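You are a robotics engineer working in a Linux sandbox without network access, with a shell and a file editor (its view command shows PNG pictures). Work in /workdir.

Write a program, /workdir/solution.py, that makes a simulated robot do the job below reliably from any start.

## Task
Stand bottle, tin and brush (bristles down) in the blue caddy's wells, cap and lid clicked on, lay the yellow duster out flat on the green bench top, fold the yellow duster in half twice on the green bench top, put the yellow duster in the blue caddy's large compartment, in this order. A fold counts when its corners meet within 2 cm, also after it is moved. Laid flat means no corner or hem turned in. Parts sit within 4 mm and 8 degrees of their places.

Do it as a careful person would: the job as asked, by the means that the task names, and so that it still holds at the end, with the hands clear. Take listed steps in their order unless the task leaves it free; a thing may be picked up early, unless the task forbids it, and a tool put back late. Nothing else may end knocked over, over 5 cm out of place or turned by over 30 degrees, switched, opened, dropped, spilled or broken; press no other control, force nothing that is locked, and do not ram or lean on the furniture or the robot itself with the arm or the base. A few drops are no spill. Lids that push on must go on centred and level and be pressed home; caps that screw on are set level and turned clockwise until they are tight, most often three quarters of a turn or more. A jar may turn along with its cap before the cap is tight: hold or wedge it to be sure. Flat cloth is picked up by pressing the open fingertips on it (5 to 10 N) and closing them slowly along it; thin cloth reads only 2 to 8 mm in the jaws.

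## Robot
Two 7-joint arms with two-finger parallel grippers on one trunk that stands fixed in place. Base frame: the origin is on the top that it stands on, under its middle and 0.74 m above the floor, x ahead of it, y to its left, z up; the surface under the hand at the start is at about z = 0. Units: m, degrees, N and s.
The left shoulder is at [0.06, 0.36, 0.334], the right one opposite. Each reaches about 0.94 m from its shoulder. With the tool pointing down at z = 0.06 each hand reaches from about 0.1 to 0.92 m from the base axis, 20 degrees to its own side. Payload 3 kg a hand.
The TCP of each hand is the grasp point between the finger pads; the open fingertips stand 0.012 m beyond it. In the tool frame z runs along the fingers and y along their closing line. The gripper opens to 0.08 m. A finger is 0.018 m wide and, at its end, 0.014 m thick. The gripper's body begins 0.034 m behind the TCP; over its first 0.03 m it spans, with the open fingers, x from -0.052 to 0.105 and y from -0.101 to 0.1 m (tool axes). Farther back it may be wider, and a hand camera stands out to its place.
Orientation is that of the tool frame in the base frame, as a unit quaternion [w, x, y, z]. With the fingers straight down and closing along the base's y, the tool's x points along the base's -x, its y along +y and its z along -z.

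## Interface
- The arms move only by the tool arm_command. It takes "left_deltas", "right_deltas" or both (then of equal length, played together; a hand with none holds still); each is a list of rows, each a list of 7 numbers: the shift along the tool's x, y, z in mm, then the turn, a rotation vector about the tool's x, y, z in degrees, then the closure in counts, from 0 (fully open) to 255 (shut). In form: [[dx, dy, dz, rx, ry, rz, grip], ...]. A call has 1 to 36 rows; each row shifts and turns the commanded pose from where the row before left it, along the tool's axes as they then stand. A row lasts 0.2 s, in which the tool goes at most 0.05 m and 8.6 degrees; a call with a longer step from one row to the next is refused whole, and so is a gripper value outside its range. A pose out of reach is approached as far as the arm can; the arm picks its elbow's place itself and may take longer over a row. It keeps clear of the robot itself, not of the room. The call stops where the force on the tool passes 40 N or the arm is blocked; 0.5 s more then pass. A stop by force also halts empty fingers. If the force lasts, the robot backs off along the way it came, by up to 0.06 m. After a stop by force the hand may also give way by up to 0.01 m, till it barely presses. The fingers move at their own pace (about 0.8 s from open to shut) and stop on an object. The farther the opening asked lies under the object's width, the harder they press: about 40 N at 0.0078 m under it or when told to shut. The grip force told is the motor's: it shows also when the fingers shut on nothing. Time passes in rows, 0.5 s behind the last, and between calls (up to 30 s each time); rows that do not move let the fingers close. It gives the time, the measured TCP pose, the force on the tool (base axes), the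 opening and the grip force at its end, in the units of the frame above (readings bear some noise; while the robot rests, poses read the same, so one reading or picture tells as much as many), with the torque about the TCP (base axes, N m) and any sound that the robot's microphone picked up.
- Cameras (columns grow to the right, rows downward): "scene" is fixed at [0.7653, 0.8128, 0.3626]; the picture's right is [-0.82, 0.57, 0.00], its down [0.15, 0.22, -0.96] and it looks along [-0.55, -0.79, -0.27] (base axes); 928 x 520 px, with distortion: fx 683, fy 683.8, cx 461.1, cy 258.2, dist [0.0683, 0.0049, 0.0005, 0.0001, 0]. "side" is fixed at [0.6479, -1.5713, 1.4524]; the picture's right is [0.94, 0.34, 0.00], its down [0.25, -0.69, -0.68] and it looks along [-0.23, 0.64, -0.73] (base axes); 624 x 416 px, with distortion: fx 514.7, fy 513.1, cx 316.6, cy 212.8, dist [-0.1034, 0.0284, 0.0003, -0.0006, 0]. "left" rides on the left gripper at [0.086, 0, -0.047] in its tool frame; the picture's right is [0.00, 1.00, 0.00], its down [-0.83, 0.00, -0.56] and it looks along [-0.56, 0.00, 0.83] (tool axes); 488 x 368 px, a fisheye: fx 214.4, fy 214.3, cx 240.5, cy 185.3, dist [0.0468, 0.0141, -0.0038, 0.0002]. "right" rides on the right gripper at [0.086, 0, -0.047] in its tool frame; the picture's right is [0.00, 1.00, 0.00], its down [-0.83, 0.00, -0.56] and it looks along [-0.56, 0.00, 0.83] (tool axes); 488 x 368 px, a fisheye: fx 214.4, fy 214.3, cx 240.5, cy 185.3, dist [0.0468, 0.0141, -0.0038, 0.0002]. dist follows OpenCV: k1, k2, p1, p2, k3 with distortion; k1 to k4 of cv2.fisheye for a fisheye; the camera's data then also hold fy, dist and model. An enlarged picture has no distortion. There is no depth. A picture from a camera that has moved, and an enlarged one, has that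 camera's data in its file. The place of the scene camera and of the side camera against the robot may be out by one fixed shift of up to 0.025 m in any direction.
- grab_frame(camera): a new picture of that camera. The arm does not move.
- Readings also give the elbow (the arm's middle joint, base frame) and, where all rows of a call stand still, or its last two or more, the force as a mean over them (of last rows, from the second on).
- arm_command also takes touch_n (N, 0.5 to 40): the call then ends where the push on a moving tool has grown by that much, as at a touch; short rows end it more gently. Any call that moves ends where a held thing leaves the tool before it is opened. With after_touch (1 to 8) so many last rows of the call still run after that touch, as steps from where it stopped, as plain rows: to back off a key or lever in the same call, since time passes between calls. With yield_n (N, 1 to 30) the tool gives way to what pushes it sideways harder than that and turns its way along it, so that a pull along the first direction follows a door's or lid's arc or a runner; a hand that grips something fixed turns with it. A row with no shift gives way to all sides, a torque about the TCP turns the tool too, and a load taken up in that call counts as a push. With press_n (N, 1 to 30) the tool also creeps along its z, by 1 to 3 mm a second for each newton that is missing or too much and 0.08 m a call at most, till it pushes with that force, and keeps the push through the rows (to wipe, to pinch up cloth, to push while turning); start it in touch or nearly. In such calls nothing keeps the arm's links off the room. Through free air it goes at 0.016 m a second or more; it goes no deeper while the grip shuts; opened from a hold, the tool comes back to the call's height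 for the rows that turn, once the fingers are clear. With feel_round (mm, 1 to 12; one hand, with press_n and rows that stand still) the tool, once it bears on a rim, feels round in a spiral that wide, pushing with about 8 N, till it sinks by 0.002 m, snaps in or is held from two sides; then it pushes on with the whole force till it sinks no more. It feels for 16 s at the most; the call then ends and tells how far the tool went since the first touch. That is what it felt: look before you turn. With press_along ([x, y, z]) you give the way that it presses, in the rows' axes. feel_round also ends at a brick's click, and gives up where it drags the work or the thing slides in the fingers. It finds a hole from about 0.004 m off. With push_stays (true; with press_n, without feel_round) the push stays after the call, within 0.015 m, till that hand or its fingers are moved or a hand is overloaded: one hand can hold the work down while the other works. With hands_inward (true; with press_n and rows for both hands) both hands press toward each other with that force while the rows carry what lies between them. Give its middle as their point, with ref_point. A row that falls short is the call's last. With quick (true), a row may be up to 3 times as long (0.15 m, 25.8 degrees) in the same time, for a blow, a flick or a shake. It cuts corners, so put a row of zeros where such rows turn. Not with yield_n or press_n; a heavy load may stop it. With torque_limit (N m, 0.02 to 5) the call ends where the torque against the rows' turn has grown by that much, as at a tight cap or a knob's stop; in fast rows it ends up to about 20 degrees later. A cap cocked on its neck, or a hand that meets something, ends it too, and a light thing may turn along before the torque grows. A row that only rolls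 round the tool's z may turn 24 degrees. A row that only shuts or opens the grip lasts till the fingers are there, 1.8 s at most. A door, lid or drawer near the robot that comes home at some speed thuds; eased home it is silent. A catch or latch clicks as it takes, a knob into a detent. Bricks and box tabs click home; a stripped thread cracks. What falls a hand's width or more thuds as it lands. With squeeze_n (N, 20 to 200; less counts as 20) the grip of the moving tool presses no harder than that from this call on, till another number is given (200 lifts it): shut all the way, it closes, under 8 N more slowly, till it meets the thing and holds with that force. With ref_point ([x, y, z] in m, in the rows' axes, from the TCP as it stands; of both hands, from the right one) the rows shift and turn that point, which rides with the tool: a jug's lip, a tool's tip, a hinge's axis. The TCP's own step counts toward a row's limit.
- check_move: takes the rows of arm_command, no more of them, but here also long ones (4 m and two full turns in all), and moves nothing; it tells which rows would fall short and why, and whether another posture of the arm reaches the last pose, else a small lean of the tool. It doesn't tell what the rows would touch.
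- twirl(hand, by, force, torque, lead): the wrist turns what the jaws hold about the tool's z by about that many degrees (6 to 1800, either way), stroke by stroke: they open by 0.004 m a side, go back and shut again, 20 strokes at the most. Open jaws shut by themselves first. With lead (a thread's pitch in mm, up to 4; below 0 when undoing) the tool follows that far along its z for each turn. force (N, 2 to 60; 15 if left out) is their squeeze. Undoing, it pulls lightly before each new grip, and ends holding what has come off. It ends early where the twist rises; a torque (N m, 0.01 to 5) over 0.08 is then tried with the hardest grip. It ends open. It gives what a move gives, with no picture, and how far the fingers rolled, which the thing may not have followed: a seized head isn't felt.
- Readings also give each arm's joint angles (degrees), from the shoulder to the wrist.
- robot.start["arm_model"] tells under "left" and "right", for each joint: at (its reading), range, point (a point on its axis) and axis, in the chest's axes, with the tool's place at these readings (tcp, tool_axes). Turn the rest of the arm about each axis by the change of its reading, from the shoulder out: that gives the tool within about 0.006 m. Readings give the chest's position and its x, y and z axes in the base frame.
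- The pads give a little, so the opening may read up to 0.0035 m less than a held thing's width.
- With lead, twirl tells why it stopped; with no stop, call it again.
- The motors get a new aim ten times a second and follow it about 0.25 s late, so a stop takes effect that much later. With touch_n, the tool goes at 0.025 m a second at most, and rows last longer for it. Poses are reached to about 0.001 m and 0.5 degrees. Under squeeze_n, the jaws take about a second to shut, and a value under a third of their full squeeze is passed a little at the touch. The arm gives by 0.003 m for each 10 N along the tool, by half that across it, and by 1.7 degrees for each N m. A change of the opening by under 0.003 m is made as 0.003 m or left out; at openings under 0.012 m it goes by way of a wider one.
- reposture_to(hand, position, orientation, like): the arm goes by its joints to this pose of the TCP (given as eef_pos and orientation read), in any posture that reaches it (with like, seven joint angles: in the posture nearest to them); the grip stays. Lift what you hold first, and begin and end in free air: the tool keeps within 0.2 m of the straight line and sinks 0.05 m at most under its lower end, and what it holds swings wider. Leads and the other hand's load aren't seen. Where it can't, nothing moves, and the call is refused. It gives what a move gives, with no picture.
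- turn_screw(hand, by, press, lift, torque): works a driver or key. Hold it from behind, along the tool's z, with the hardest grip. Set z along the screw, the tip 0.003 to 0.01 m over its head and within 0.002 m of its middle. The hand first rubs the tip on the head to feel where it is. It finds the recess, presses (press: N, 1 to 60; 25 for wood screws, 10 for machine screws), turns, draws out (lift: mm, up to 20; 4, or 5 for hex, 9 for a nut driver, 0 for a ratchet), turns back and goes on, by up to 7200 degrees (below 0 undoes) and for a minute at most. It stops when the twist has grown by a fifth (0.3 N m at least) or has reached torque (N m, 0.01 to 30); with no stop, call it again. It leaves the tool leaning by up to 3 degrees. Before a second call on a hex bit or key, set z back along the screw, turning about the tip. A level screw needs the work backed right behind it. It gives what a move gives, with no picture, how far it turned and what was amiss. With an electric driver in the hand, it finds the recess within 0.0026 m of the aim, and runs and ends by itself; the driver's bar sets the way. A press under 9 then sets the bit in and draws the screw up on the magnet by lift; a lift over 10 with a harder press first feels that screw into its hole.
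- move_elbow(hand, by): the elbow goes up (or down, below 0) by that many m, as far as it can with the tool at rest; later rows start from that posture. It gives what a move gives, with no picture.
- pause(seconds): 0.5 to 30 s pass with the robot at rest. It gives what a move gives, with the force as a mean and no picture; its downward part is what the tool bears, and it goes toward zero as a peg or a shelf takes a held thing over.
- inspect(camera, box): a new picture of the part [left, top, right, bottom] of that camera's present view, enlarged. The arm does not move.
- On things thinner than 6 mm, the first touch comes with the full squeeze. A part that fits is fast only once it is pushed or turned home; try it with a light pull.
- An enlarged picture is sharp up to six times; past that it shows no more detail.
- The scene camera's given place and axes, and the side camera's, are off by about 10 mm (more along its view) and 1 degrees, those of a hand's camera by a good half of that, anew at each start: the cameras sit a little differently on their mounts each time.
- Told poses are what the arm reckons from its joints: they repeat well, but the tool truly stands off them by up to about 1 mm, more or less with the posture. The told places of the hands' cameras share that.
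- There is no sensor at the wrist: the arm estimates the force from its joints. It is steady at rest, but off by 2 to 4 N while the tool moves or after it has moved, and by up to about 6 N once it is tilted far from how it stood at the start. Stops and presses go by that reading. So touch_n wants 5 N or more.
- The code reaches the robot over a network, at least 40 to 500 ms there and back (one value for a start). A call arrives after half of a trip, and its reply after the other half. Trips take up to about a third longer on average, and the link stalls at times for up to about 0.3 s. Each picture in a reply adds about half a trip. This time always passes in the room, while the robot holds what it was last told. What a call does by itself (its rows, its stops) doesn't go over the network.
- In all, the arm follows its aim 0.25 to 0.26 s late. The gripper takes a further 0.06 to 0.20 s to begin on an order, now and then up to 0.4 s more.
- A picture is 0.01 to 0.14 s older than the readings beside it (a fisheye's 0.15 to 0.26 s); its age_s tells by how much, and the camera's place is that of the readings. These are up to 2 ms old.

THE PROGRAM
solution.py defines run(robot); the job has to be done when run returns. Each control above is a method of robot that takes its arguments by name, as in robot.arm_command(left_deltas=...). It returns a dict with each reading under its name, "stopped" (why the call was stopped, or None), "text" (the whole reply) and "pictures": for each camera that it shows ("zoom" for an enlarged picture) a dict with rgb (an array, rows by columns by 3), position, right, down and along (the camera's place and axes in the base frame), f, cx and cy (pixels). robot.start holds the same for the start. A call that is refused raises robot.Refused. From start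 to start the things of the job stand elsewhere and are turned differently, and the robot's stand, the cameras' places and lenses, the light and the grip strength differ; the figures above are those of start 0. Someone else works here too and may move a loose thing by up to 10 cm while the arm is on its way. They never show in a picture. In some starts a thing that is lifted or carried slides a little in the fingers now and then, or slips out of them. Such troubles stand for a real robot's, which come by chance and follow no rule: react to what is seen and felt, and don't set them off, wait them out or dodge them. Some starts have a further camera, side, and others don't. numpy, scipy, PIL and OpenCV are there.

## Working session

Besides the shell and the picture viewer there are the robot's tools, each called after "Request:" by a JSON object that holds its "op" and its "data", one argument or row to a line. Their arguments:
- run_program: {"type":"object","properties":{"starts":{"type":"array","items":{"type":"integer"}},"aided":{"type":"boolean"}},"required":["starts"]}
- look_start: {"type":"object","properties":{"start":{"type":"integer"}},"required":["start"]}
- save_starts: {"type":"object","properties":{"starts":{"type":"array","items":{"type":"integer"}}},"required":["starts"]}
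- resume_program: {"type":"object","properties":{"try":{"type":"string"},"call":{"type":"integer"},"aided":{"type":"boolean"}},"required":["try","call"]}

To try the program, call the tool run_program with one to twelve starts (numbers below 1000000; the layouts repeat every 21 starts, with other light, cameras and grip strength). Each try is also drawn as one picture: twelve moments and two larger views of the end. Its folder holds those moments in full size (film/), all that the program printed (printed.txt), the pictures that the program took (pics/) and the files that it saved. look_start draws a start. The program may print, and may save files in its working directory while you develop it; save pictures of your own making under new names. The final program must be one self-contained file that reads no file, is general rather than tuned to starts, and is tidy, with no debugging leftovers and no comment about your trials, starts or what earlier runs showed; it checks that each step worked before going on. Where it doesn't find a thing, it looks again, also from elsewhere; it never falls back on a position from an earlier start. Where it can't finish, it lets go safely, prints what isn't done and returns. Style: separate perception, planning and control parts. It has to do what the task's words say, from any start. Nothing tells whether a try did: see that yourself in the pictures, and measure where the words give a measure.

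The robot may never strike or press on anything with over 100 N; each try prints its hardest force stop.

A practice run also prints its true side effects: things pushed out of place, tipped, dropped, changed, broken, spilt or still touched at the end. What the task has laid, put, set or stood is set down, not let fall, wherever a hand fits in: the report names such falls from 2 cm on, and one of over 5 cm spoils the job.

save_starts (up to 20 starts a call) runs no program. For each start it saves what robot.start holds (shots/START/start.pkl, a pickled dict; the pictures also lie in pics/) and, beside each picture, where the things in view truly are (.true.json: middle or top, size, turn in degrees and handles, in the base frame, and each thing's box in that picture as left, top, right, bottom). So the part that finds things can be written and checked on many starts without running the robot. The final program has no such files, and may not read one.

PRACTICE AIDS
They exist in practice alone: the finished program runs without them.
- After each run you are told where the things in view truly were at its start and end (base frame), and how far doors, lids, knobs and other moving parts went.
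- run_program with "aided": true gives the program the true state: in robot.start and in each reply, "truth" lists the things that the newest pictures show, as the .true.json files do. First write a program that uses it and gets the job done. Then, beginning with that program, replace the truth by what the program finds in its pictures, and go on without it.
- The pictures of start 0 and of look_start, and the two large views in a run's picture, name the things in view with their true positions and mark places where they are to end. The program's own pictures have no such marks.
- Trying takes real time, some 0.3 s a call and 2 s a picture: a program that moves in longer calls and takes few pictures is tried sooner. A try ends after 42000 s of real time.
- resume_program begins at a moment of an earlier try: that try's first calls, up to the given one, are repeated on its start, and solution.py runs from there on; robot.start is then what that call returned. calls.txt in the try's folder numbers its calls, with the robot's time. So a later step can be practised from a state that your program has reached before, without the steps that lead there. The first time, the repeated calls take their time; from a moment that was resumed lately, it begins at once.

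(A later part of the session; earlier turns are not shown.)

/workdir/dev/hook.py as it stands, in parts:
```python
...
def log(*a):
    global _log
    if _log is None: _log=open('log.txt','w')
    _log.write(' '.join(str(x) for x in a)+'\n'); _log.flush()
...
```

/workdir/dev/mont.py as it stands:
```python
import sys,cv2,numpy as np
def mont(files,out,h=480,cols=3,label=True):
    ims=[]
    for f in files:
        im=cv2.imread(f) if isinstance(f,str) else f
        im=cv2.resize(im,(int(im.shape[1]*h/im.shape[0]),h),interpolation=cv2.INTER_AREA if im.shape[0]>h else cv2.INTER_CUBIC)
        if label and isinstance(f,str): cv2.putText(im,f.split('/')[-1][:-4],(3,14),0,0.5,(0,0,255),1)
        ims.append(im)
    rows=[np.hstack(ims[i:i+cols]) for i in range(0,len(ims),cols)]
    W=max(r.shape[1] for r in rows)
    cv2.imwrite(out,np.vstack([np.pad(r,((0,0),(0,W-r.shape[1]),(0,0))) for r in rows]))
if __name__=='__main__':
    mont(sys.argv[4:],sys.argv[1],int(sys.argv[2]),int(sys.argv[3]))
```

Request:
{"op": "run_program", "data": {
  "starts": [5,6],
  "aided": true
}}

```text
start 5: the program ran to its end; ended at 112 s after 62 calls; force stops 1, the hardest at 40 N; side effects: none; picture: runs/029_start5/film.png
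truly, at the start (base frame, m): spray bottle middle [0.027, 0.168, 0.051], turned 130.0 degrees; polish tin middle [0.115, 0.195, 0.025], turned 130.0 degrees; grille brush middle [0.227, 0.289, 0.025], turned 130.0 degrees; teal cap middle [0.08, 0.12, 0.02], turned 130.0 degrees; red lid middle [0.176, 0.246, 0.014], turned 130.0 degrees; yellow duster middle [0.354, -0.015, 0.019], its own corners [[0.332, -0.123, 0.001], [0.287, -0.022, 0.001], [0.302, -0.011, 0.013], [0.46, -0.025, 0.001]], 25% lying open; green bench top top [0.248, -0.177, 0.0], turned 135.0 degrees; blue caddy's large compartment top [0.636, -0.24, 0.004], turned 135.0 degrees; blue caddy middle [0.608, -0.269, 0.013], turned 135.0 degrees
truly, at the end (base frame, m): spray bottle middle [0.027, 0.168, 0.051], turned 130.0 degrees; polish tin middle [0.115, 0.195, 0.025], turned 130.0 degrees; grille brush middle [0.227, 0.289, 0.025], turned 130.0 degrees; teal cap middle [0.08, 0.12, 0.02], turned 130.0 degrees; red lid middle [0.176, 0.246, 0.014], turned 130.0 degrees; yellow duster middle [0.346, -0.046, 0.002], its own corners [[0.552, -0.039, 0.011], [0.355, -0.248, 0.004], [0.139, -0.059, 0.001], [0.334, 0.159, 0.001]], 97% lying open; green bench top top [0.248, -0.177, 0.0], turned 135.0 degrees; blue caddy's large compartment top [0.636, -0.24, 0.004], turned 135.0 degrees; care kit board middle [0.138, 0.215, 0.004], turned 130.0 degrees

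start 6: the program ran to its end; ended at 145 s after 84 calls; force stops 3, the hardest at 40 N; side effects: none; picture: runs/029_start6/film.png
truly, at the start (base frame, m): spray bottle middle [0.029, 0.164, 0.051], turned 136.0 degrees; polish tin middle [0.114, 0.201, 0.025], turned 136.0 degrees; grille brush middle [0.216, 0.305, 0.025], turned 136.0 degrees; teal cap middle [0.087, 0.122, 0.02], turned 136.0 degrees; red lid middle [0.17, 0.258, 0.014], turned 136.0 degrees; yellow duster middle [0.354, -0.015, 0.019], its own corners [[0.332, -0.123, 0.001], [0.287, -0.022, 0.001], [0.302, -0.011, 0.013], [0.46, -0.025, 0.001]], 25% lying open; green bench top top [0.248, -0.177, 0.0], turned 135.0 degrees; blue caddy's large compartment top [0.636, -0.24, 0.004], turned 135.0 degrees; blue caddy middle [0.608, -0.269, 0.013], turned 135.0 degrees
truly, at the end (base frame, m): spray bottle middle [0.029, 0.164, 0.051], turned 136.0 degrees; polish tin middle [0.114, 0.201, 0.025], turned 136.0 degrees; grille brush middle [0.216, 0.305, 0.025], turned 136.0 degrees; teal cap middle [0.087, 0.122, 0.02], turned 136.0 degrees; red lid middle [0.17, 0.258, 0.014], turned 136.0 degrees; yellow duster middle [0.353, -0.049, 0.002], its own corners [[0.342, -0.251, 0.013], [0.558, -0.065, 0.001], [0.363, 0.16, 0.001], [0.152, -0.03, 0.013]], 98% lying open; green bench top top [0.248, -0.177, 0.0], turned 135.0 degrees; blue caddy's large compartment top [0.636, -0.24, 0.004], turned 135.0 degrees; care kit board middle [0.135, 0.222, 0.004], turned 136.0 degrees
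```

```bash
cd /workdir; cat > dev/cl.sh <<'E'
#!/bin/bash
# cloth log view: cl.sh run [from] [to]
sed -e 's/  */ /g; s/\b0\.\([0-9]\)/.\1/g; s/ gf \([0-9]*\) q/ g\1 q/; s/\[ /[/g; s/ \]/]/g' runs/$1/log.txt | grep -v "grab_frame$\|inspect$\|check ok$\| T bottle\| T tin\| T cap\| T lid\| T brush\| T caddy" | sed -n "${2:-1},${3:-100000}p" | cut -c1-${4:-175}
E
chmod +x dev/cl.sh; dev/cl.sh 029_start5 9; python3 dev/mont.py my/a.jpg 330 5 $(ls runs/029_start5/pics/*zoom.png | tail -n +4)
```

```text
 #15 t25.6 w145 l [.0704 .5291 .22] [-34.8 -8.5 -.2] F [1. -0. -1.] gap .0801 g0 q [0 -22 4 161 15 40 -88]
 #15 t25.6 w145 r [.2351 .2952 .3263] [134.9 20.1 -.1] F [0. -0. 0.] gap .0801 g0 q [52 4 4 112 -11 81 -30]
 PAIRS 01:111/111 02:116/117 03:161/161 12:19/22 13:173/173 23:159/159 open .25
 QUAD [[.143, .242], [.348, .141], [.326, .323], [.266, .351]] sides [229. 183. 66. 165.] gaps [13. 19. 3. 9.] dent 56 skew -25
>> spread (., ([.28 .4], 90, ((.2898, .3300), (.2806, .2850), (.2346, .2250), (.1012, .0800), (.0368, .0250), (.0000, .0155)), .0350))
 #20 t30.0 w175 l [.3202 .3026 .0584] [-121.7 0. .2] F [-1. -1. 1.] gap .0499 g0 q [26 27 16 129 -18 26 -110]
 #20 t30.0 w175 r [.3304 .1701 .0595] [106.8 -.1 -.2] F [1. -1. 0.] gap .0499 g0 q [47 11 -6 158 7 11 -27]
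 = reach [] True
 #22 t31.9 w193 l [.3222 .3036 .018] [-121.7 0. .1] F [0. 0. 0.] gap .0499 g0 q [28 33 14 127 -21 22 -108]
 #22 t31.9 w193 r [.3307 .1691 .017] [106.8 -.1 .2] F [2. 2. 1.] gap .0499 g0 q [44 20 -2 156 10 4 -29]
 T duster [[.322, .148, .001], [.218, .187, .001], [.221, .206, .015], [.346, .31, .001]] open .26 .068
 #23 t39.3 w297 l [.3229 .3036 .0142] [-121.6 0. .1] F [-0. 0. 1.] gap .0275 g0 q [28 34 13 127 -21 21 -107]
 #23 t39.3 w297 r [.3311 .1693 .0124] [106.8 0. -0.] F [0. 0. 2.] gap .0288 g0 q [44 21 -2 156 10 3 -29]
 STOP stopped in row 6 (right hand): the force on the tool passed its limit at 40 N (the readings are from
 T duster [[.323, .148, .001], [.218, .187, .001], [.222, .206, .016], [.343, .312, .001]] open .25 .067
 = take [] False
 #24 t46.1 w390 l [.3217 .3036 .0535] [-121.6 0. -0.] F [1. 2. -1.] gap .0343 g0 q [26 28 17 129 -19 25 -109]
 #24 t46.1 w390 r [.3307 .1688 .0522] [106.8 -.1 .1] F [-0. -0. -0.] gap .0339 g0 q [47 13 -5 158 7 10 -27]
 T duster [[.323, .148, .001], [.218, .187, .001], [.221, .206, .015], [.352, .307, .001]] open .26 .067
<< spread False
 #25 t48.8 w403 l [.0709 .5306 .2198] [-34.9 -8. .3] F [1. -1. 0.] gap .0801 g0 q [-3 -22 6 160 16 41 -88]
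 #25 t48.8 w403 r [.2355 .2959 .3264] [134.8 20.2 -.3] F [0. 1. 1.] gap .0794 g0 q [55 4 1 112 -11 81 -30]
 PAIRS 01:112/112 02:117/118 03:162/162 12:19/23 13:179/179 23:165/166 open .26
 QUAD [[.14, .244], [.344, .143], [.337, .325], [.267, .344]] sides [228. 182. 73. 162.] gaps [15. 15. 5. 2.] dent 58 skew -3
>> spread (., ([.28 .4], 90, ((.2898, .3300), (.2806, .2850), (.2346, .2250), (.1012, .0800), (.0368, .0250), (.0000, .0155)), .0350))
 #30 t53.1 w430 l [.3305 .3039 .0604] [-124.9 0. .1] F [1. 1. 0.] gap .0499 g0 q [24 28 18 127 -19 27 -112]
 #30 t53.1 w430 r [.3286 .176 .0591] [86.2 -.3 .1] F [1. -0. 1.] gap .0504 g0 q [47 12 -6 157 6 11 -5]
 = reach [] True
 #32 t55.0 w452 l [.3305 .3038 .0167] [-124.8 .4 -.2] F [2. 0. 0.] gap .0499 g0 q [27 34 15 126 -23 22 -109]
 #32 t55.0 w452 r [.3268 .1757 .0181] [86.1 0. -.3] F [1. -0. 2.] gap .0504 g0 q [44 20 -1 155 8 5 -7]
 T duster [[.324, .147, .001], [.219, .187, .002], [.221, .206, .015], [.352, .307, .001]] open .26 .067
 #33 t59.0 w521 l [.3324 .3036 .0139] [-124.8 .5 .1] F [-0. 0. 7.] gap .0139 g2 q [27 35 15 125 -24 22 -109]
 #33 t59.0 w521 r [.327 .1764 .0142] [86. -0. -.4] F [-1. -4. 13.] gap .0134 g1 q [43 21 0 154 9 4 -7]
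 T duster [[.322, .151, .008], [.236, .18, .006], [.232, .199, .014], [.345, .311, .001]] open .23 .065
 #34 t60.5 w549 l [.3323 .3036 .0141] [-124.8 .2 -.1] F [2. 0. 4.] gap .0022 g37 q [27 35 15 125 -23 22 -109]
 #34 t60.5 w549 r [.3273 .1757 .0146] [86. -.2 -.5] F [-1. -0. 6.] gap .0048 g5 q [43 21 0 155 9 4 -8]
 T duster [[.315, .155, .008], [.24, .177, .003], [.235, .199, .014], [.34, .315, .001]] open .23 .065
 = take [] True
 #35 t65.1 w637 l [.1566 .1104 .3278] [-.2 -0. -.3] F [0. -0. 0.] gap .0022 g37 q [25 -32 43 142 23 64 8]
 #35 t65.1 w637 r [.4002 .1121 .3286] [180. .4 -1.] F [0. -1. 0.] gap .0046 g4 q [56 -41 -26 153 -19 67 -91]
 T duster [[.422, .104, .325], [.427, .133, .149], [.204, .099, .054], [.141, .11, .315]] open .11 .342
 T duster [[.422, .104, .325], [.433, .122, .149], [.204, .099, .054], [.141, .11, .315]] open .12 .342
 #37 t70.3 w741 l [.1549 .3992 .0149] [.3 .4 0.] F [0. 1. 0.] gap .0022 g37 q [8 22 13 153 -42 7 16]
 #37 t70.3 w741 r [.4011 .3994 .0157] [-179.7 -.2 -.6] F [1. -1. 2.] gap .0046 g4 q [57 45 -21 107 28 34 -118]
 T duster [[.424, .394, .011], [.473, .258, .001], [.202, .136, .001], [.14, .399, .002]] open .73 .032
 #38 t72.5 w773 l [.1544 .4336 .0548] [.3 .5 -0.] F [1. 1. -0.] gap .0343 g0 q [-8 15 26 155 -29 14 1]
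 #38 t72.5 w773 r [.4003 .4342 .0556] [-179.7 -.3 -.5] F [0. -0. 0.] gap .0337 g0 q [56 44 -22 101 24 41 -114]
 T duster [[.413, .44, .03], [.472, .252, .001], [.192, .15, .001], [.141, .415, .001]] open .79 .03
<< spread True
 #39 t75.0 w788 l [.0708 .5301 .2207] [-35.1 -8. -.3] F [0. 0. 1.] gap .0801 g0 q [-12 -23 16 160 21 42 -93]
 #39 t75.0 w788 r [.2357 .2954 .3262] [134.9 19.8 -.1] F [-0. 1. 1.] gap .0799 g0 q [96 5 -42 113 -8 80 -33]
 PAIRS 01:196/198 02:364/365 03:273/275 12:298/298 13:369/369 23:270/270 open .79
 QUAD [[.193, .145], [.475, .248], [.378, .442], [.131, .43]] sides [301. 216. 248. 291.] gaps [8. 9. 13. 6.] dent 43 skew -40
>> spread (., ([.28 .115], -90, ((.3150, .3300), (.3050, .2850), (.2550, .2250), (.1100, .0800), (.0400, .0250), (.0000, .0155)), .0350))
 #44 t79.6 w816 l [.2274 .1806 .0605] [20.1 -7.7 .2] F [0. -1. 0.] gap .0499 g0 q [-60 -31 132 144 60 19 -6]
 #44 t79.6 w816 r [.4254 .2536 .0605] [-159.8 -7.8 -.2] F [0. -0. 1.] gap .0499 g0 q [59 25 -28 135 35 32 -153]
 = reach [] True
 #46 t81.5 w829 l [.2286 .1815 .0165] [20.6 -8.3 .1] F [0. 0. 1.] gap .0499 g0 q [-68 -37 142 139 72 16 -14]
 #46 t81.5 w829 r [.4253 .2539 .0173] [-159.8 -7.9 .1] F [1. -0. 2.] gap .0499 g0 q [54 31 -22 132 41 28 -158]
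 #47 t85.4 w882 l [.2292 .1816 .0148] [20.6 -8.1 -.1] F [0. -0. 6.] gap .0132 g2 q [-68 -38 142 139 72 16 -14]
 #47 t85.4 w882 r [.4257 .2541 .0146] [-159.8 -8.1 .3] F [-2. 0. 5.] gap .0152 g0 q [54 31 -21 132 41 28 -158]
 T duster [[.412, .443, .031], [.46, .238, .001], [.207, .148, .001], [.127, .419, .001]] open .79 .031
 #48 t86.9 w904 l [.2293 .1818 .0148] [20.7 -8.2 -.2] F [0. 0. 4.] gap .0081 g33 q [-68 -38 142 139 71 16 -14]
 #48 t86.9 w904 r [.4257 .2531 .0149] [-159.5 -7.9 .3] F [0. -2. 5.] gap .0024 g15 q [54 31 -21 132 41 28 -158]
 T duster [[.411, .45, .029], [.455, .243, .011], [.202, .155, .001], [.127, .415, .001]] open .79 .029
 = take [] True
 #49 t90.8 w959 l [.1745 .4306 .3279] [-.2 -8. 0.] F [1. -1. -1.] gap .0084 g34 q [-11 -34 34 148 26 56 -40]
 #49 t90.8 w959 r [.3858 .4319 .3276] [179.7 -7.9 .1] F [-0. -1. 2.] gap .0024 g15 q [64 22 -35 93 21 71 -111]
 T duster [[.416, .433, .052], [.415, .414, .317], [.137, .414, .317], [.15, .407, .063]] open .1 .331
 T duster [[.414, .448, .052], [.415, .414, .317], [.137, .414, .317], [.139, .419, .064]] open .11 .331
 #51 t96.4 w1059 l [.1747 .1151 .015] [-.1 -8.5 -.2] F [1. 0. 0.] gap .0084 g32 q [-61 -34 147 143 79 12 -32]
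 #51 t96.4 w1059 r [.3859 .1146 .0164] [179.7 -7.8 .2] F [1. 0. 0.] gap .0024 g14 q [54 19 -15 156 66 14 -160]
 T duster [[.416, .38, .011], [.414, .096, .007], [.139, .098, .001], [.122, .364, .001]] open .91 .02
 #52 t98.7 w1091 l [.1749 .0802 .0556] [-.1 -8.3 -.2] F [1. -0. -1.] gap .0343 g0 q [-47 -30 134 145 64 16 -15]
 #52 t98.7 w1091 r [.3864 .0798 .056] [179.8 -7.9 -.1] F [1. 0. 1.] gap .0334 g0 q [57 6 -22 166 48 14 -147]
 T duster [[.418, .363, .011], [.426, .076, .004], [.14, .057, .001], [.124, .349, .001]] open .97 .013
<< spread True
 #53 t102.7 w1112 l [.0697 .5293 .2198] [-34.9 -7.9 -0.] F [1. -0. -0.] gap .0796 g0 q [-110 59 108 157 -56 62 -36]
 #53 t102.7 w1112 r [.2344 .2932 .3279] [135. 19.8 .2] F [-1. -0. -1.] gap .0801 g0 q [48 3 8 113 -12 80 -30]
 PAIRS 01:287/287 02:413/414 03:294/295 12:287/287 13:408/408 23:292/292 open .97
 QUAD [[.138, .061], [.428, .081], [.415, .367], [.124, .353]] sides [291. 287. 292. 292.] gaps [2. 1. 2. 4.] dent 7 skew 5
>> fold_once (., ([[.1381 .0609] [.4281 .0809] [.415 .3672] [.1238 .3528]], [.2907 .2865 .2915 .2923], [.0023 .0006 .0017 .0035], .0066))
 #57 t105.7 w1135 l [.0903 .3225 .1685] [-10.2 -8. -0.] F [0. 0. 0.] gap .0396 g0 q [-100 40 122 174 -56 36 20]
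 #57 t105.7 w1135 r [.4076 .2398 .1769] [173.8 -2.7 .4] F [1. 0. 2.] gap .04 g0 q [36 1 -6 144 5 36 -102]
 * left hand out of reach, approached as far as the a : row 4 (row 4: the arm would meet the robot's body; short by .053 m and 6.0 degrees)
 = reach [] False
 #58 t108.0 w1148 l [.0898 .3224 .2086] [-10.3 -8.2 0.] F [-0. 0. -1.] gap .0337 g0 q [-102 51 128 173 -51 48 18]
 #58 t108.0 w1148 r [.4073 .2397 .2175] [173.6 -2.5 .2] F [1. -1. 1.] gap .0341 g0 q [36 -4 -5 142 3 42 -100]
<< fold_once False
 #59 t110.2 w1159 l [.0701 .5297 .2199] [-35. -8. -.1] F [-0. 1. -0.] gap .0801 g0 q [-110 59 108 156 -56 62 -36]
 #59 t110.2 w1159 r [.235 .2951 .3268] [135.2 20.3 .1] F [-0. -1. -0.] gap .0794 g0 q [45 4 12 112 -12 81 -30]
 PAIRS 01:287/287 02:413/414 03:294/295 12:287/287 13:408/408 23:292/292 open .97
 QUAD [[.139, .063], [.428, .081], [.414, .367], [.125, .352]] sides [289. 286. 290. 290.] gaps [2. 1. 2. 4.] dent 6 skew 3
```

View /workdir/my/a.jpg

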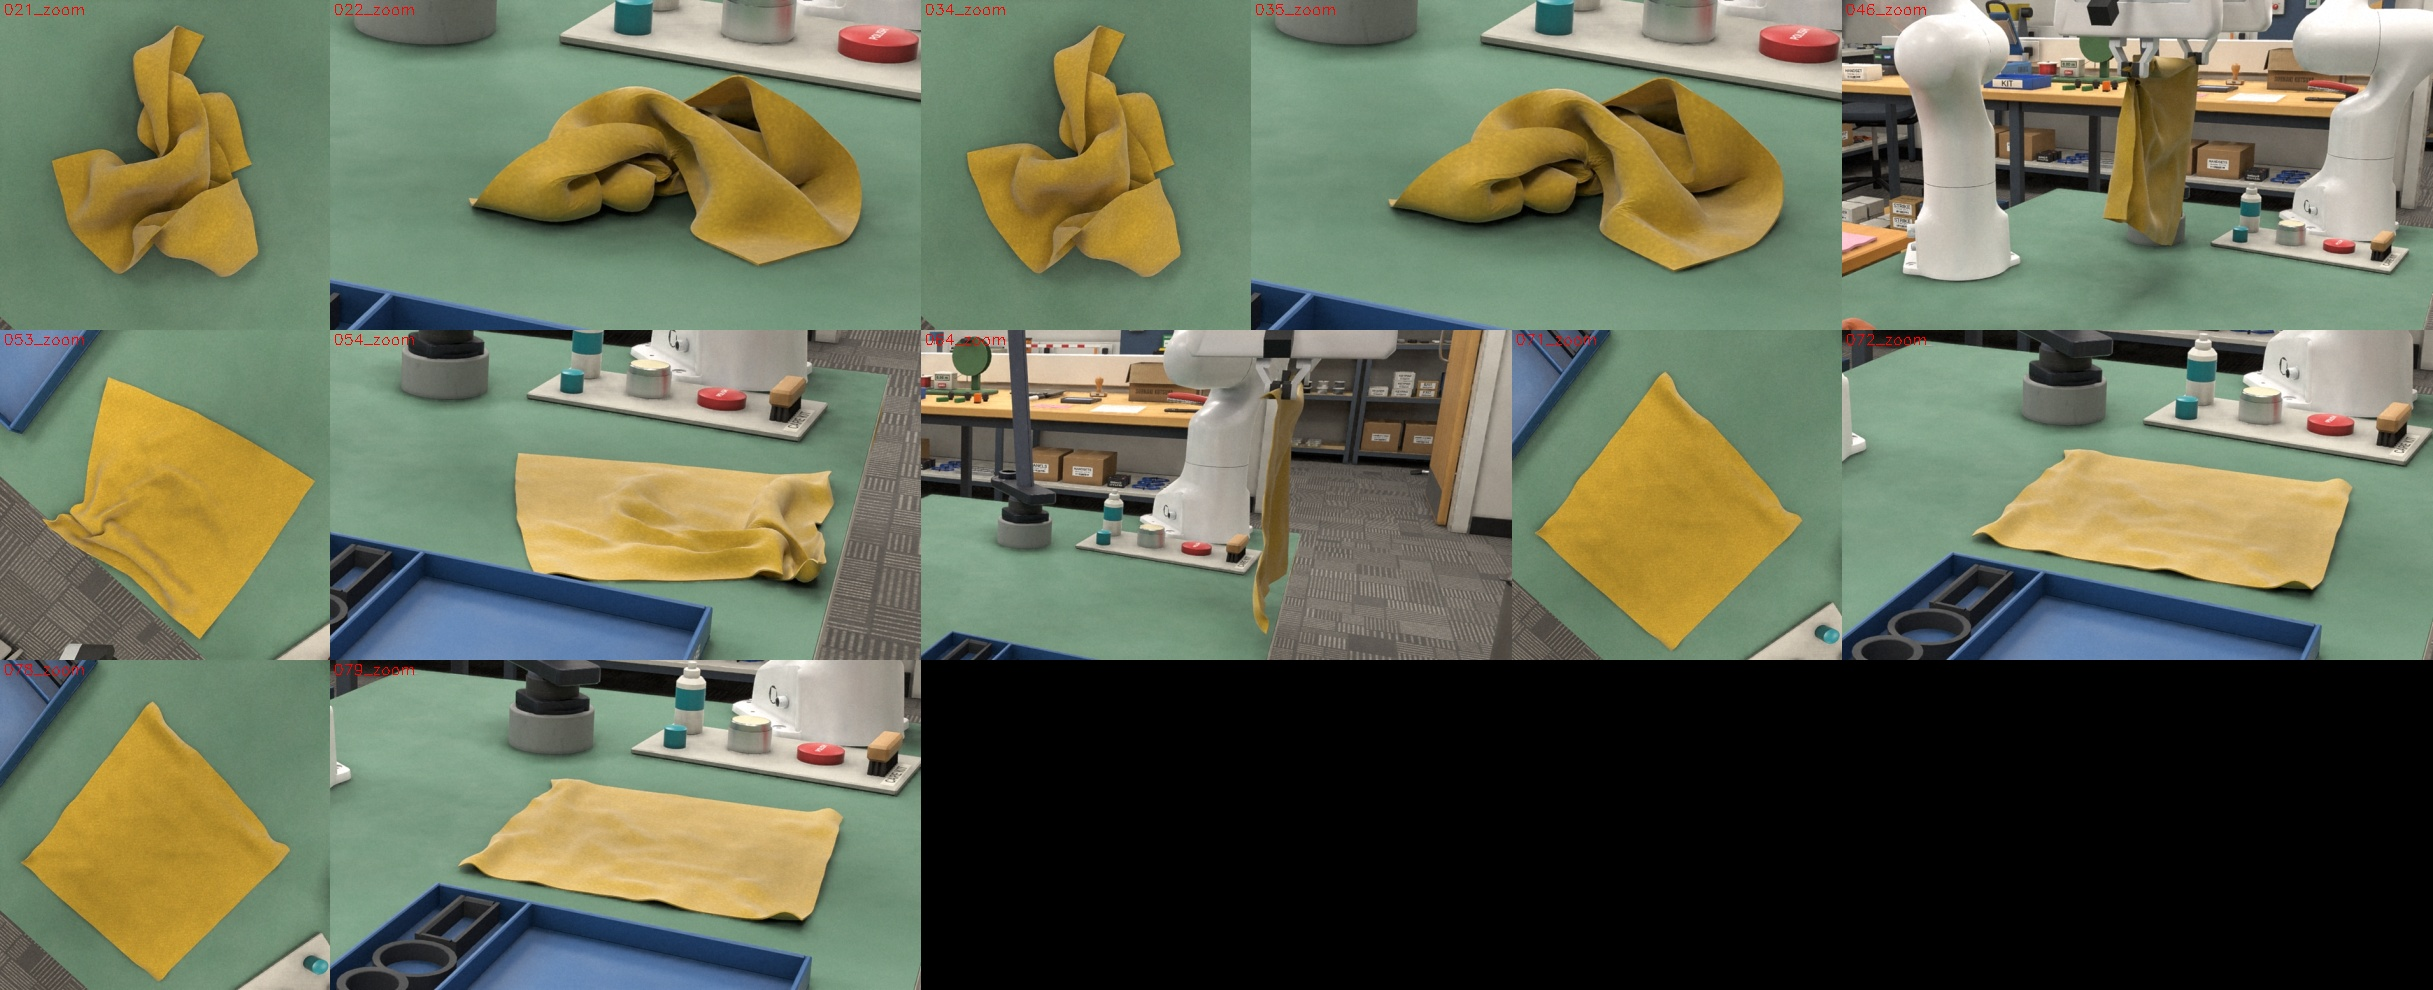

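```bash
cd /workdir; dev/cl.sh 029_start6 12 | grep -v "^>> \| = reach \[\] True" | cut -c1-150 | awk '!(/T duster/ && prev ~ /T duster/) {print} {prev=$0}' | sed 's/ w[0-9]* / /' | head -150; python3 dev/mont.py my/a.jpg 300 6 $(ls runs/029_start6/pics/*zoom.png | tail -n +6)
```

```text
 QUAD [[.143, .239], [.35, .138], [.325, .321], [.268, .348]] sides [231. 185. 64. 165.] gaps [13. 21. 2. 8.] dent 55 skew -26
 #20 t30.8 l [.3224 .3019 .0602] [-120.6 .1 -0.] F [-0. -2. 1.] gap .0499 g0 q [26 27 16 129 -18 26 -109]
 #20 t30.8 r [.3311 .1645 .0605] [107. .5 .1] F [2. -0. 1.] gap .0499 g0 q [39 10 1 159 -2 11 -20]
 #22 t32.9 l [.3234 .3022 .0169] [-120.6 .1 -0.] F [0. -2. -1.] gap .0499 g0 q [28 34 14 127 -21 21 -106]
 #22 t32.9 r [.33 .1668 .017] [107.5 .1 .1] F [2. 1. 1.] gap .0499 g0 q [39 20 0 156 -3 4 -20]
 T duster [[.322, .148, .001], [.218, .187, .001], [.222, .206, .017], [.344, .309, .001]] open .26 .067
 #23 t37.1 l [.324 .3018 .014] [-120.7 -.1 0.] F [0. -1. 6.] gap .0135 g1 q [28 34 14 127 -21 22 -106]
 #23 t37.1 r [.3311 .1669 .0122] [107.5 0. -0.] F [2. -2. 8.] gap .0051 g1 q [39 21 0 156 -3 3 -20]
 T duster [[.336, .155, .006], [.218, .187, .001], [.222, .208, .021], [.337, .312, .001]] open .24 .067
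 #24 t38.2 l [.3239 .3017 .0144] [-120.7 -.1 .1] F [0. -1. 1.] gap .0022 g37 q [28 34 14 127 -21 22 -106]
 #24 t38.2 r [.3306 .1663 .0123] [107.5 .1 -.1] F [1. -1. 2.] gap .0019 g37 q [39 21 0 156 -3 3 -20]
 STOP stopped in row 1 (right hand): the force on the tool passed its limit at 40 N (the readings are from
 T duster [[.334, .153, .008], [.218, .187, .001], [.223, .209, .022], [.332, .315, .002]] open .24 .067
 = take [] False
 #25 t40.7 l [.3235 .3024 .0542] [-120.7 -.1 .1] F [1. -1. -0.] gap .0343 g0 q [26 28 17 129 -19 26 -108]
 #25 t40.7 r [.3301 .166 .0522] [107.5 0. -0.] F [0. 0. -2.] gap .0339 g0 q [37 12 2 158 -2 9 -21]
 T duster [[.337, .149, .006], [.219, .187, .001], [.221, .206, .018], [.342, .315, .001]] open .26 .064
<< spread False
 #26 t43.4 l [.0706 .5287 .2196] [-35.1 -8. -.1] F [-0. -3. -1.] gap .0798 g0 q [-3 -22 7 161 16 41 -89]
 #26 t43.4 r [.2345 .2959 .3265] [134.9 19.9 0.] F [-0. -1. 0.] gap .08 g0 q [42 4 14 112 -12 81 -30]
 PAIRS 01:124/124 02:129/130 03:166/166 12:19/26 13:177/177 23:162/163 open .26
 QUAD [[.14, .239], [.354, .143], [.327, .328], [.261, .345]] sides [235. 187. 68. 160.] gaps [17. 15. 4. 2.] dent 46 skew -16
 #31 t47.8 l [.3222 .3064 .0607] [-113.8 0. -0.] F [0. -1. 0.] gap .0498 g0 q [24 27 18 129 -19 26 -102]
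 #31 t47.8 r [.3369 .1619 .0591] [99.4 .2 0.] F [0. -1. 2.] gap .06 g0 q [32 11 5 159 -6 10 -12]
 #33 t49.8 l [.3222 .3065 .017] [-113.8 -0. -.1] F [1. -2. 0.] gap .0499 g0 q [26 34 15 127 -22 22 -99]
 #33 t49.8 r [.3362 .1633 .0179] [99.4 0. -0.] F [2. -1. 2.] gap .06 g0 q [37 20 1 157 -4 4 -12]
 T duster [[.337, .149, .007], [.219, .187, .001], [.221, .206, .019], [.342, .315, .001]] open .26 .065
 #34 t53.2 l [.3231 .3068 .0141] [-113.3 -.1 -.1] F [-0. -1. 7.] gap .0149 g3 q [27 34 15 127 -22 22 -98]
 #34 t53.2 r [.3367 .1634 .0122] [99. 0. -0.] F [1. -1. 6.] gap .0147 g0 q [37 21 0 156 -4 3 -12]
 T duster [[.344, .152, .012], [.219, .187, .001], [.223, .208, .022], [.335, .318, .002]] open .25 .066
 #35 t54.8 l [.3231 .307 .0143] [-113.3 -0. -.1] F [1. -1. 4.] gap .0029 g12 q [27 34 15 127 -23 21 -98]
 #35 t54.8 r [.3365 .1634 .0122] [99. 0. -0.] F [1. 0. 3.] gap .0018 g37 q [37 21 0 156 -4 3 -12]
 T duster [[.338, .153, .017], [.219, .187, .001], [.223, .208, .022], [.33, .32, .001]] open .24 .066
 = take [] True
 #36 t59.7 l [.1563 .1106 .3284] [-.3 -.1 -.1] F [1. -0. -1.] gap .0027 g12 q [25 -32 43 142 24 64 7]
 #36 t59.7 r [.4027 .1098 .3284] [180. -.1 -0.] F [-1. -2. 2.] gap .0018 g37 q [42 -39 -14 154 -10 64 -100]
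 T duster [[.414, .11, .334], [.371, .056, .065], [.136, .105, .048], [.141, .111, .316]] open .12 .343
 #38 t64.9 l [.1565 .3993 .0148] [.1 0. -.1] F [0. -2. -1.] gap .0027 g11 q [8 22 12 153 -43 7 17]
 #38 t64.9 r [.402 .4006 .0162] [180. -.1 -0.] F [-1. -1. 0.] gap .0018 g37 q [45 42 -10 108 13 30 -108]
 T duster [[.414, .401, .021], [.426, .141, .001], [.13, .13, .001], [.141, .4, .002]] open .88 .032
 #39 t67.1 l [.1563 .4346 .0551] [.2 .1 -.2] F [-0. -2. 0.] gap .0338 g0 q [-8 15 26 155 -30 14 2]
 #39 t67.1 r [.4021 .4356 .0569] [180. -.1 -0.] F [0. 1. -1.] gap .0338 g0 q [46 42 -11 101 12 38 -107]
 T duster [[.416, .433, .001], [.416, .144, .001], [.122, .147, .001], [.141, .441, .001]] open .95 .023
<< spread True
 #40 t69.7 l [.0704 .5302 .2191] [-35.2 -8. .3] F [2. -3. -1.] gap .08 g0 q [-12 -23 17 160 21 42 -93]
 #40 t69.7 r [.2335 .2944 .3248] [135.1 19.9 .3] F [1. 2. 0.] gap .0796 g0 q [73 4 -17 113 -10 80 -31]
 PAIRS 01:289/289 02:410/410 03:275/275 12:295/295 13:405/405 23:294/294 open .95
 QUAD [[.123, .144], [.421, .143], [.421, .418], [.137, .434]] sides [299. 275. 284. 290.] gaps [3. 5. 6. 2.] dent 13 skew -2
 #44 check left hand would fall short: row 5 (row 5: the arm would meet the robot's body; short by .041 m and .0 degrees; another posture o
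 #46 t74.7 l [.1566 .4212 .0603] [-1. -8.2 -0.] F [0. -2. -0.] gap .0499 g0 q [6 13 15 161 -12 -1 -13]
 #46 t74.7 r [.398 .4148 .0591] [178.8 -7.9 -.1] F [3. 0. 2.] gap .0496 g0 q [46 39 -12 105 24 40 -116]
 #48 t76.9 l [.1553 .4202 .0167] [-1.1 -7.8 .1] F [0. -1. -0.] gap .0499 g0 q [17 22 4 158 -12 -8 -12]
 #48 t76.9 r [.3982 .4155 .0168] [178.8 -7.9 -.1] F [0. -0. 2.] gap .0496 g0 q [44 44 -10 103 25 37 -118]
 #49 t78.5 l [.1563 .4207 .0147] [-1.2 -7.6 .8] F [-0. -2. 3.] gap .0498 g0 q [15 23 6 158 -13 -7 -13]
 #49 t78.5 r [.3979 .4164 .0149] [178.8 -7.9 -.1] F [-0. 0. 1.] gap .0428 g0 q [44 45 -10 103 25 37 -117]
 STOP stopped in row 4 (left hand): the force on the tool passed its limit at 40 N (the readings are from 
 T duster [[.414, .437, .001], [.417, .143, .001], [.122, .147, .001], [.139, .439, .001]] open .95 .022
 = take [] False
 #50 t81.1 l [.1552 .4211 .0544] [-1.2 -7.6 .6] F [-0. -1. -0.] gap .0338 g0 q [6 14 15 160 -13 -1 -12]
 #50 t81.1 r [.3973 .416 .0549] [178.9 -7.9 -.2] F [-0. 1. -1.] gap .0338 g0 q [45 40 -11 105 23 40 -116]
 T duster [[.414, .438, .001], [.415, .146, .001], [.12, .153, .001], [.14, .441, .001]] open .94 .023
<< spread False
 #51 t84.0 l [.0699 .5291 .2207] [-35. -8.2 -.3] F [-0. -3. -0.] gap .08 g0 q [-14 -24 19 161 23 42 -94]
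 #51 t84.0 r [.2337 .2961 .326] [135.1 20.1 .1] F [1. -1. -0.] gap .08 g0 q [74 4 -18 112 -10 80 -31]
 PAIRS 01:292/292 02:410/410 03:274/274 12:295/295 13:403/403 23:289/289 open .94
 QUAD [[.121, .149], [.421, .147], [.419, .422], [.136, .436]] sides [299. 275. 284. 287.] gaps [3. 6. 4. 2.] dent 14 skew -2
 #55 check left hand would fall short: row 5 (row 5: the arm would meet the robot's body; short by .043 m and .0 degrees; another posture o
 #57 t89.3 l [.1545 .4222 .0586] [0. -7.8 .2] F [0. -2. 1.] gap .0499 g0 q [5 13 15 161 -18 0 -8]
 #57 t89.3 r [.3966 .4215 .0592] [179.8 -8. -.1] F [1. 1. 1.] gap .0499 g0 q [46 40 -12 103 24 41 -117]
 #59 t91.3 l [.1532 .4222 .0178] [.1 -8.2 -.3] F [1. -1. -0.] gap .0499 g0 q [19 22 1 158 -18 -9 -6]
 #59 t91.3 r [.3975 .4218 .0171] [179.9 -8.2 .2] F [-1. 1. 1.] gap .0499 g0 q [45 45 -10 102 26 37 -118]
 #60 t96.6 l [.1544 .4219 .0151] [.1 -7.9 -0.] F [-1. -2. 3.] gap .013 g0 q [19 23 2 158 -18 -8 -6]
 #60 t96.6 r [.3968 .4231 .0146] [179.9 -7.9 .2] F [1. -1. 8.] gap .0143 g2 q [44 46 -10 101 25 37 -118]
 T duster [[.413, .43, .001], [.416, .163, .001], [.12, .165, .001], [.137, .427, .001]] open .94 .017
 #61 t98.1 l [.1541 .4216 .0153] [.2 -8.1 -.2] F [0. -1. 1.] gap .0022 g37 q [19 23 1 158 -18 -9 -6]
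 #61 t98.1 r [.3969 .4232 .0148] [179.9 -8.1 .4] F [2. 1. 5.] gap .0024 g37 q [44 46 -10 101 25 37 -118]
 T duster [[.413, .424, .002], [.423, .184, .001], [.127, .163, .001], [.137, .421, .001]] open .89 .017
 = take [] True
 #62 t101.4 l [.1576 .4304 .3291] [.1 -8. -.5] F [1. -3. 0.] gap .0022 g36 q [-6 -36 29 151 24 56 -38]
 #62 t101.4 r [.4028 .4289 .3269] [179.9 -8.2 .2] F [0. -2. 0.] gap .0024 g37 q [46 20 -15 94 14 70 -108]
 T duster [[.419, .43, .314], [.412, .408, .064], [.144, .45, .047], [.141, .431, .315]] open .14 .328
 #64 t107.2 l [.1561 .114 .017] [-.2 -8.2 -0.] F [-0. -2. -1.] gap .0022 g37 q [26 30 33 145 -86 17 94]
 #64 t107.2 r [.4047 .1164 .0167] [-179.6 -8.2 .5] F [-0. 3. 4.] gap .0024 g37 q [32 18 2 157 50 10 -153]
 T duster [[.421, .117, .003], [.438, .363, .001], [.142, .381, .001], [.139, .114, .003]] open .89 .016
 #65 t109.5 l [.1554 .079 .0574] [-.2 -8.2 .1] F [3. -2. -1.] gap .0343 g0 q [24 24 41 147 -70 19 85]
 #65 t109.5 r [.4049 .0808 .0558] [-179.6 -8.1 .3] F [-2. 1. -0.] gap .0343 g0 q [32 6 -3 166 40 13 -145]
 T duster [[.421, .066, .014], [.44, .348, .001], [.144, .37, .001], [.139, .088, .019]] open .97 .019
<< spread True
 #66 t114.7 l [.0702 .5303 .2201] [-35.1 -7.9 -0.] F [0. -2. -2.] gap .08 g0 q [-13 -23 17 160 22 42 -93]
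 #66 t114.7 r [.2336 .2952 .326] [134.9 19.8 .3] F [0. -1. -0.] gap .0798 g0 q [28 4 29 113 -13 81 -29]
 PAIRS 01:282/282 02:411/412 03:283/283 12:297/297 13:397/397 23:281/282 open .97
 QUAD [[.138, .075], [.423, .058], [.441, .349], [.145, .371]] sides [286. 291. 296. 296.] gaps [4. 2. 4. 4.] dent 4 skew -9
 #70 t122.1 l [.1619 .0955 .06] [-.2 -8. 0.] F [0. -1. -1.] gap .0 g29 q [95 16 -18 154 9 4 24]
 #70 t122.1 r [.417 .3268 .06] [179.9 -7.9 -.4] F [-0. -1. 0.] gap .0 g27 q [11 30 19 124 -4 30 -103]
 #71 t125.1 l [.1566 .0932 .0393] [.3 -8. .2] F [-0. -3. -0.] gap .0 g28 q [92 20 -13 154 12 0 24]
 #71 t125.1 r [.4222 .3304 .0397] [-180. -7.9 .2] F [0. 0. -1.] gap .0 g27 q [11 33 19 123 -6 28 -103]
 T duster [[.419, .063, .013], [.441, .351, .001], [.144, .372, .001], [.127, .083, .013]] open 1.0 .013
<< slide None
 #72 t128.0 l [.0708 .5288 .2224] [-35.1 -7.7 -.1] F [1. -3. -1.] gap .08 g0 q [67 -54 -70 157 -52 58 -39]
 #72 t128.0 r [.2348 .2956 .3269] [135.1 19.9 -.2] F [2. -1. -1.] gap .08 g0 q [29 4 28 112 -13 81 -29]
 PAIRS 01:289/289 02:414/414 03:293/293 12:298/298 13:412/412 23:289/289 open 1.0
 QUAD [[.128, .077], [.422, .056], [.443, .35], [.147, .371]] sides [295. 295. 296. 295.] gaps [0. 2. 4. 2.] dent 3 skew -1
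 #76 t133.3 l [.1593 .2224 .0609] [-4.3 -8.2 0.] F [-0. -3. 0.] gap .04 g0 q [76 13 -9 160 42 -1 -24]
 #76 t133.3 r [.4108 .2044 .0591] [175.8 -7.9 -.1] F [1. 0. 1.] gap .04 g0 q [18 16 11 148 14 19 -116]
 #78 t135.3 l [.1588 .2227 .0165] [-3.7 -8.1 0.] F [-0. -2. -0.] gap .04 g0 q [54 23 13 156 47 -10 -30]
 #78 t135.3 r [.412 .205 .0178] [175.8 -8. -.1] F [1. -0. 2.] gap .04 g0 q [17 24 11 146 14 13 -117]
 #79 t137.0 l [.1588 .2227 .016] [-3.8 -8.3 -.1] F [0. -3. 1.] gap .0319 g0 q [53 24 13 156 46 -11 -30]
 #79 t137.0 r [.4118 .2052 .0149] [175.8 -7.9 -.1] F [-1. 2. 3.] gap .0319 g0 q [17 25 11 146 14 12 -117]
 STOP stopped in row 4 (left hand): the force on the tool passed its limit at 40 N (the readings are from 
 T duster [[.419, .064, .013], [.441, .349, .001], [.144, .37, .001], [.129, .086, .013]] open .98 .013
 = take [] False
 #80 t139.0 l [.1591 .2227 .0555] [-3.8 -8.2 .1] F [1. -1. -2.] gap .0319 g0 q [73 14 -6 160 45 -2 -26]
 #80 t139.0 r [.4112 .2051 .0555] [175.8 -8. 0.] F [-1. -0. -2.] gap .0319 g0 q [17 17 12 148 14 18 -116]
<< fold_once False
 #81 t142.8 l [.069 .5296 .22] [-35. -8.1 -.2] F [-0. -3. 0.] gap .0795 g0 q [68 -56 -71 157 -54 60 -38]
 #81 t142.8 r [.2346 .2954 .3258] [134.8 20.2 .4] F [1. -1. -1.] gap .08 g0 q [30 4 27 112 -13 81 -29]
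 PAIRS 01:285/285 02:412/412 03:291/291 12:298/298 13:408/408 23:284/284 open .98
 QUAD [[.129, .081], [.423, .06], [.441, .347], [.147, .369]] sides [295. 288. 296. 288.] gaps [0. 2. 3. 2.] dent 3 skew -4
```

View /workdir/my/a.jpg

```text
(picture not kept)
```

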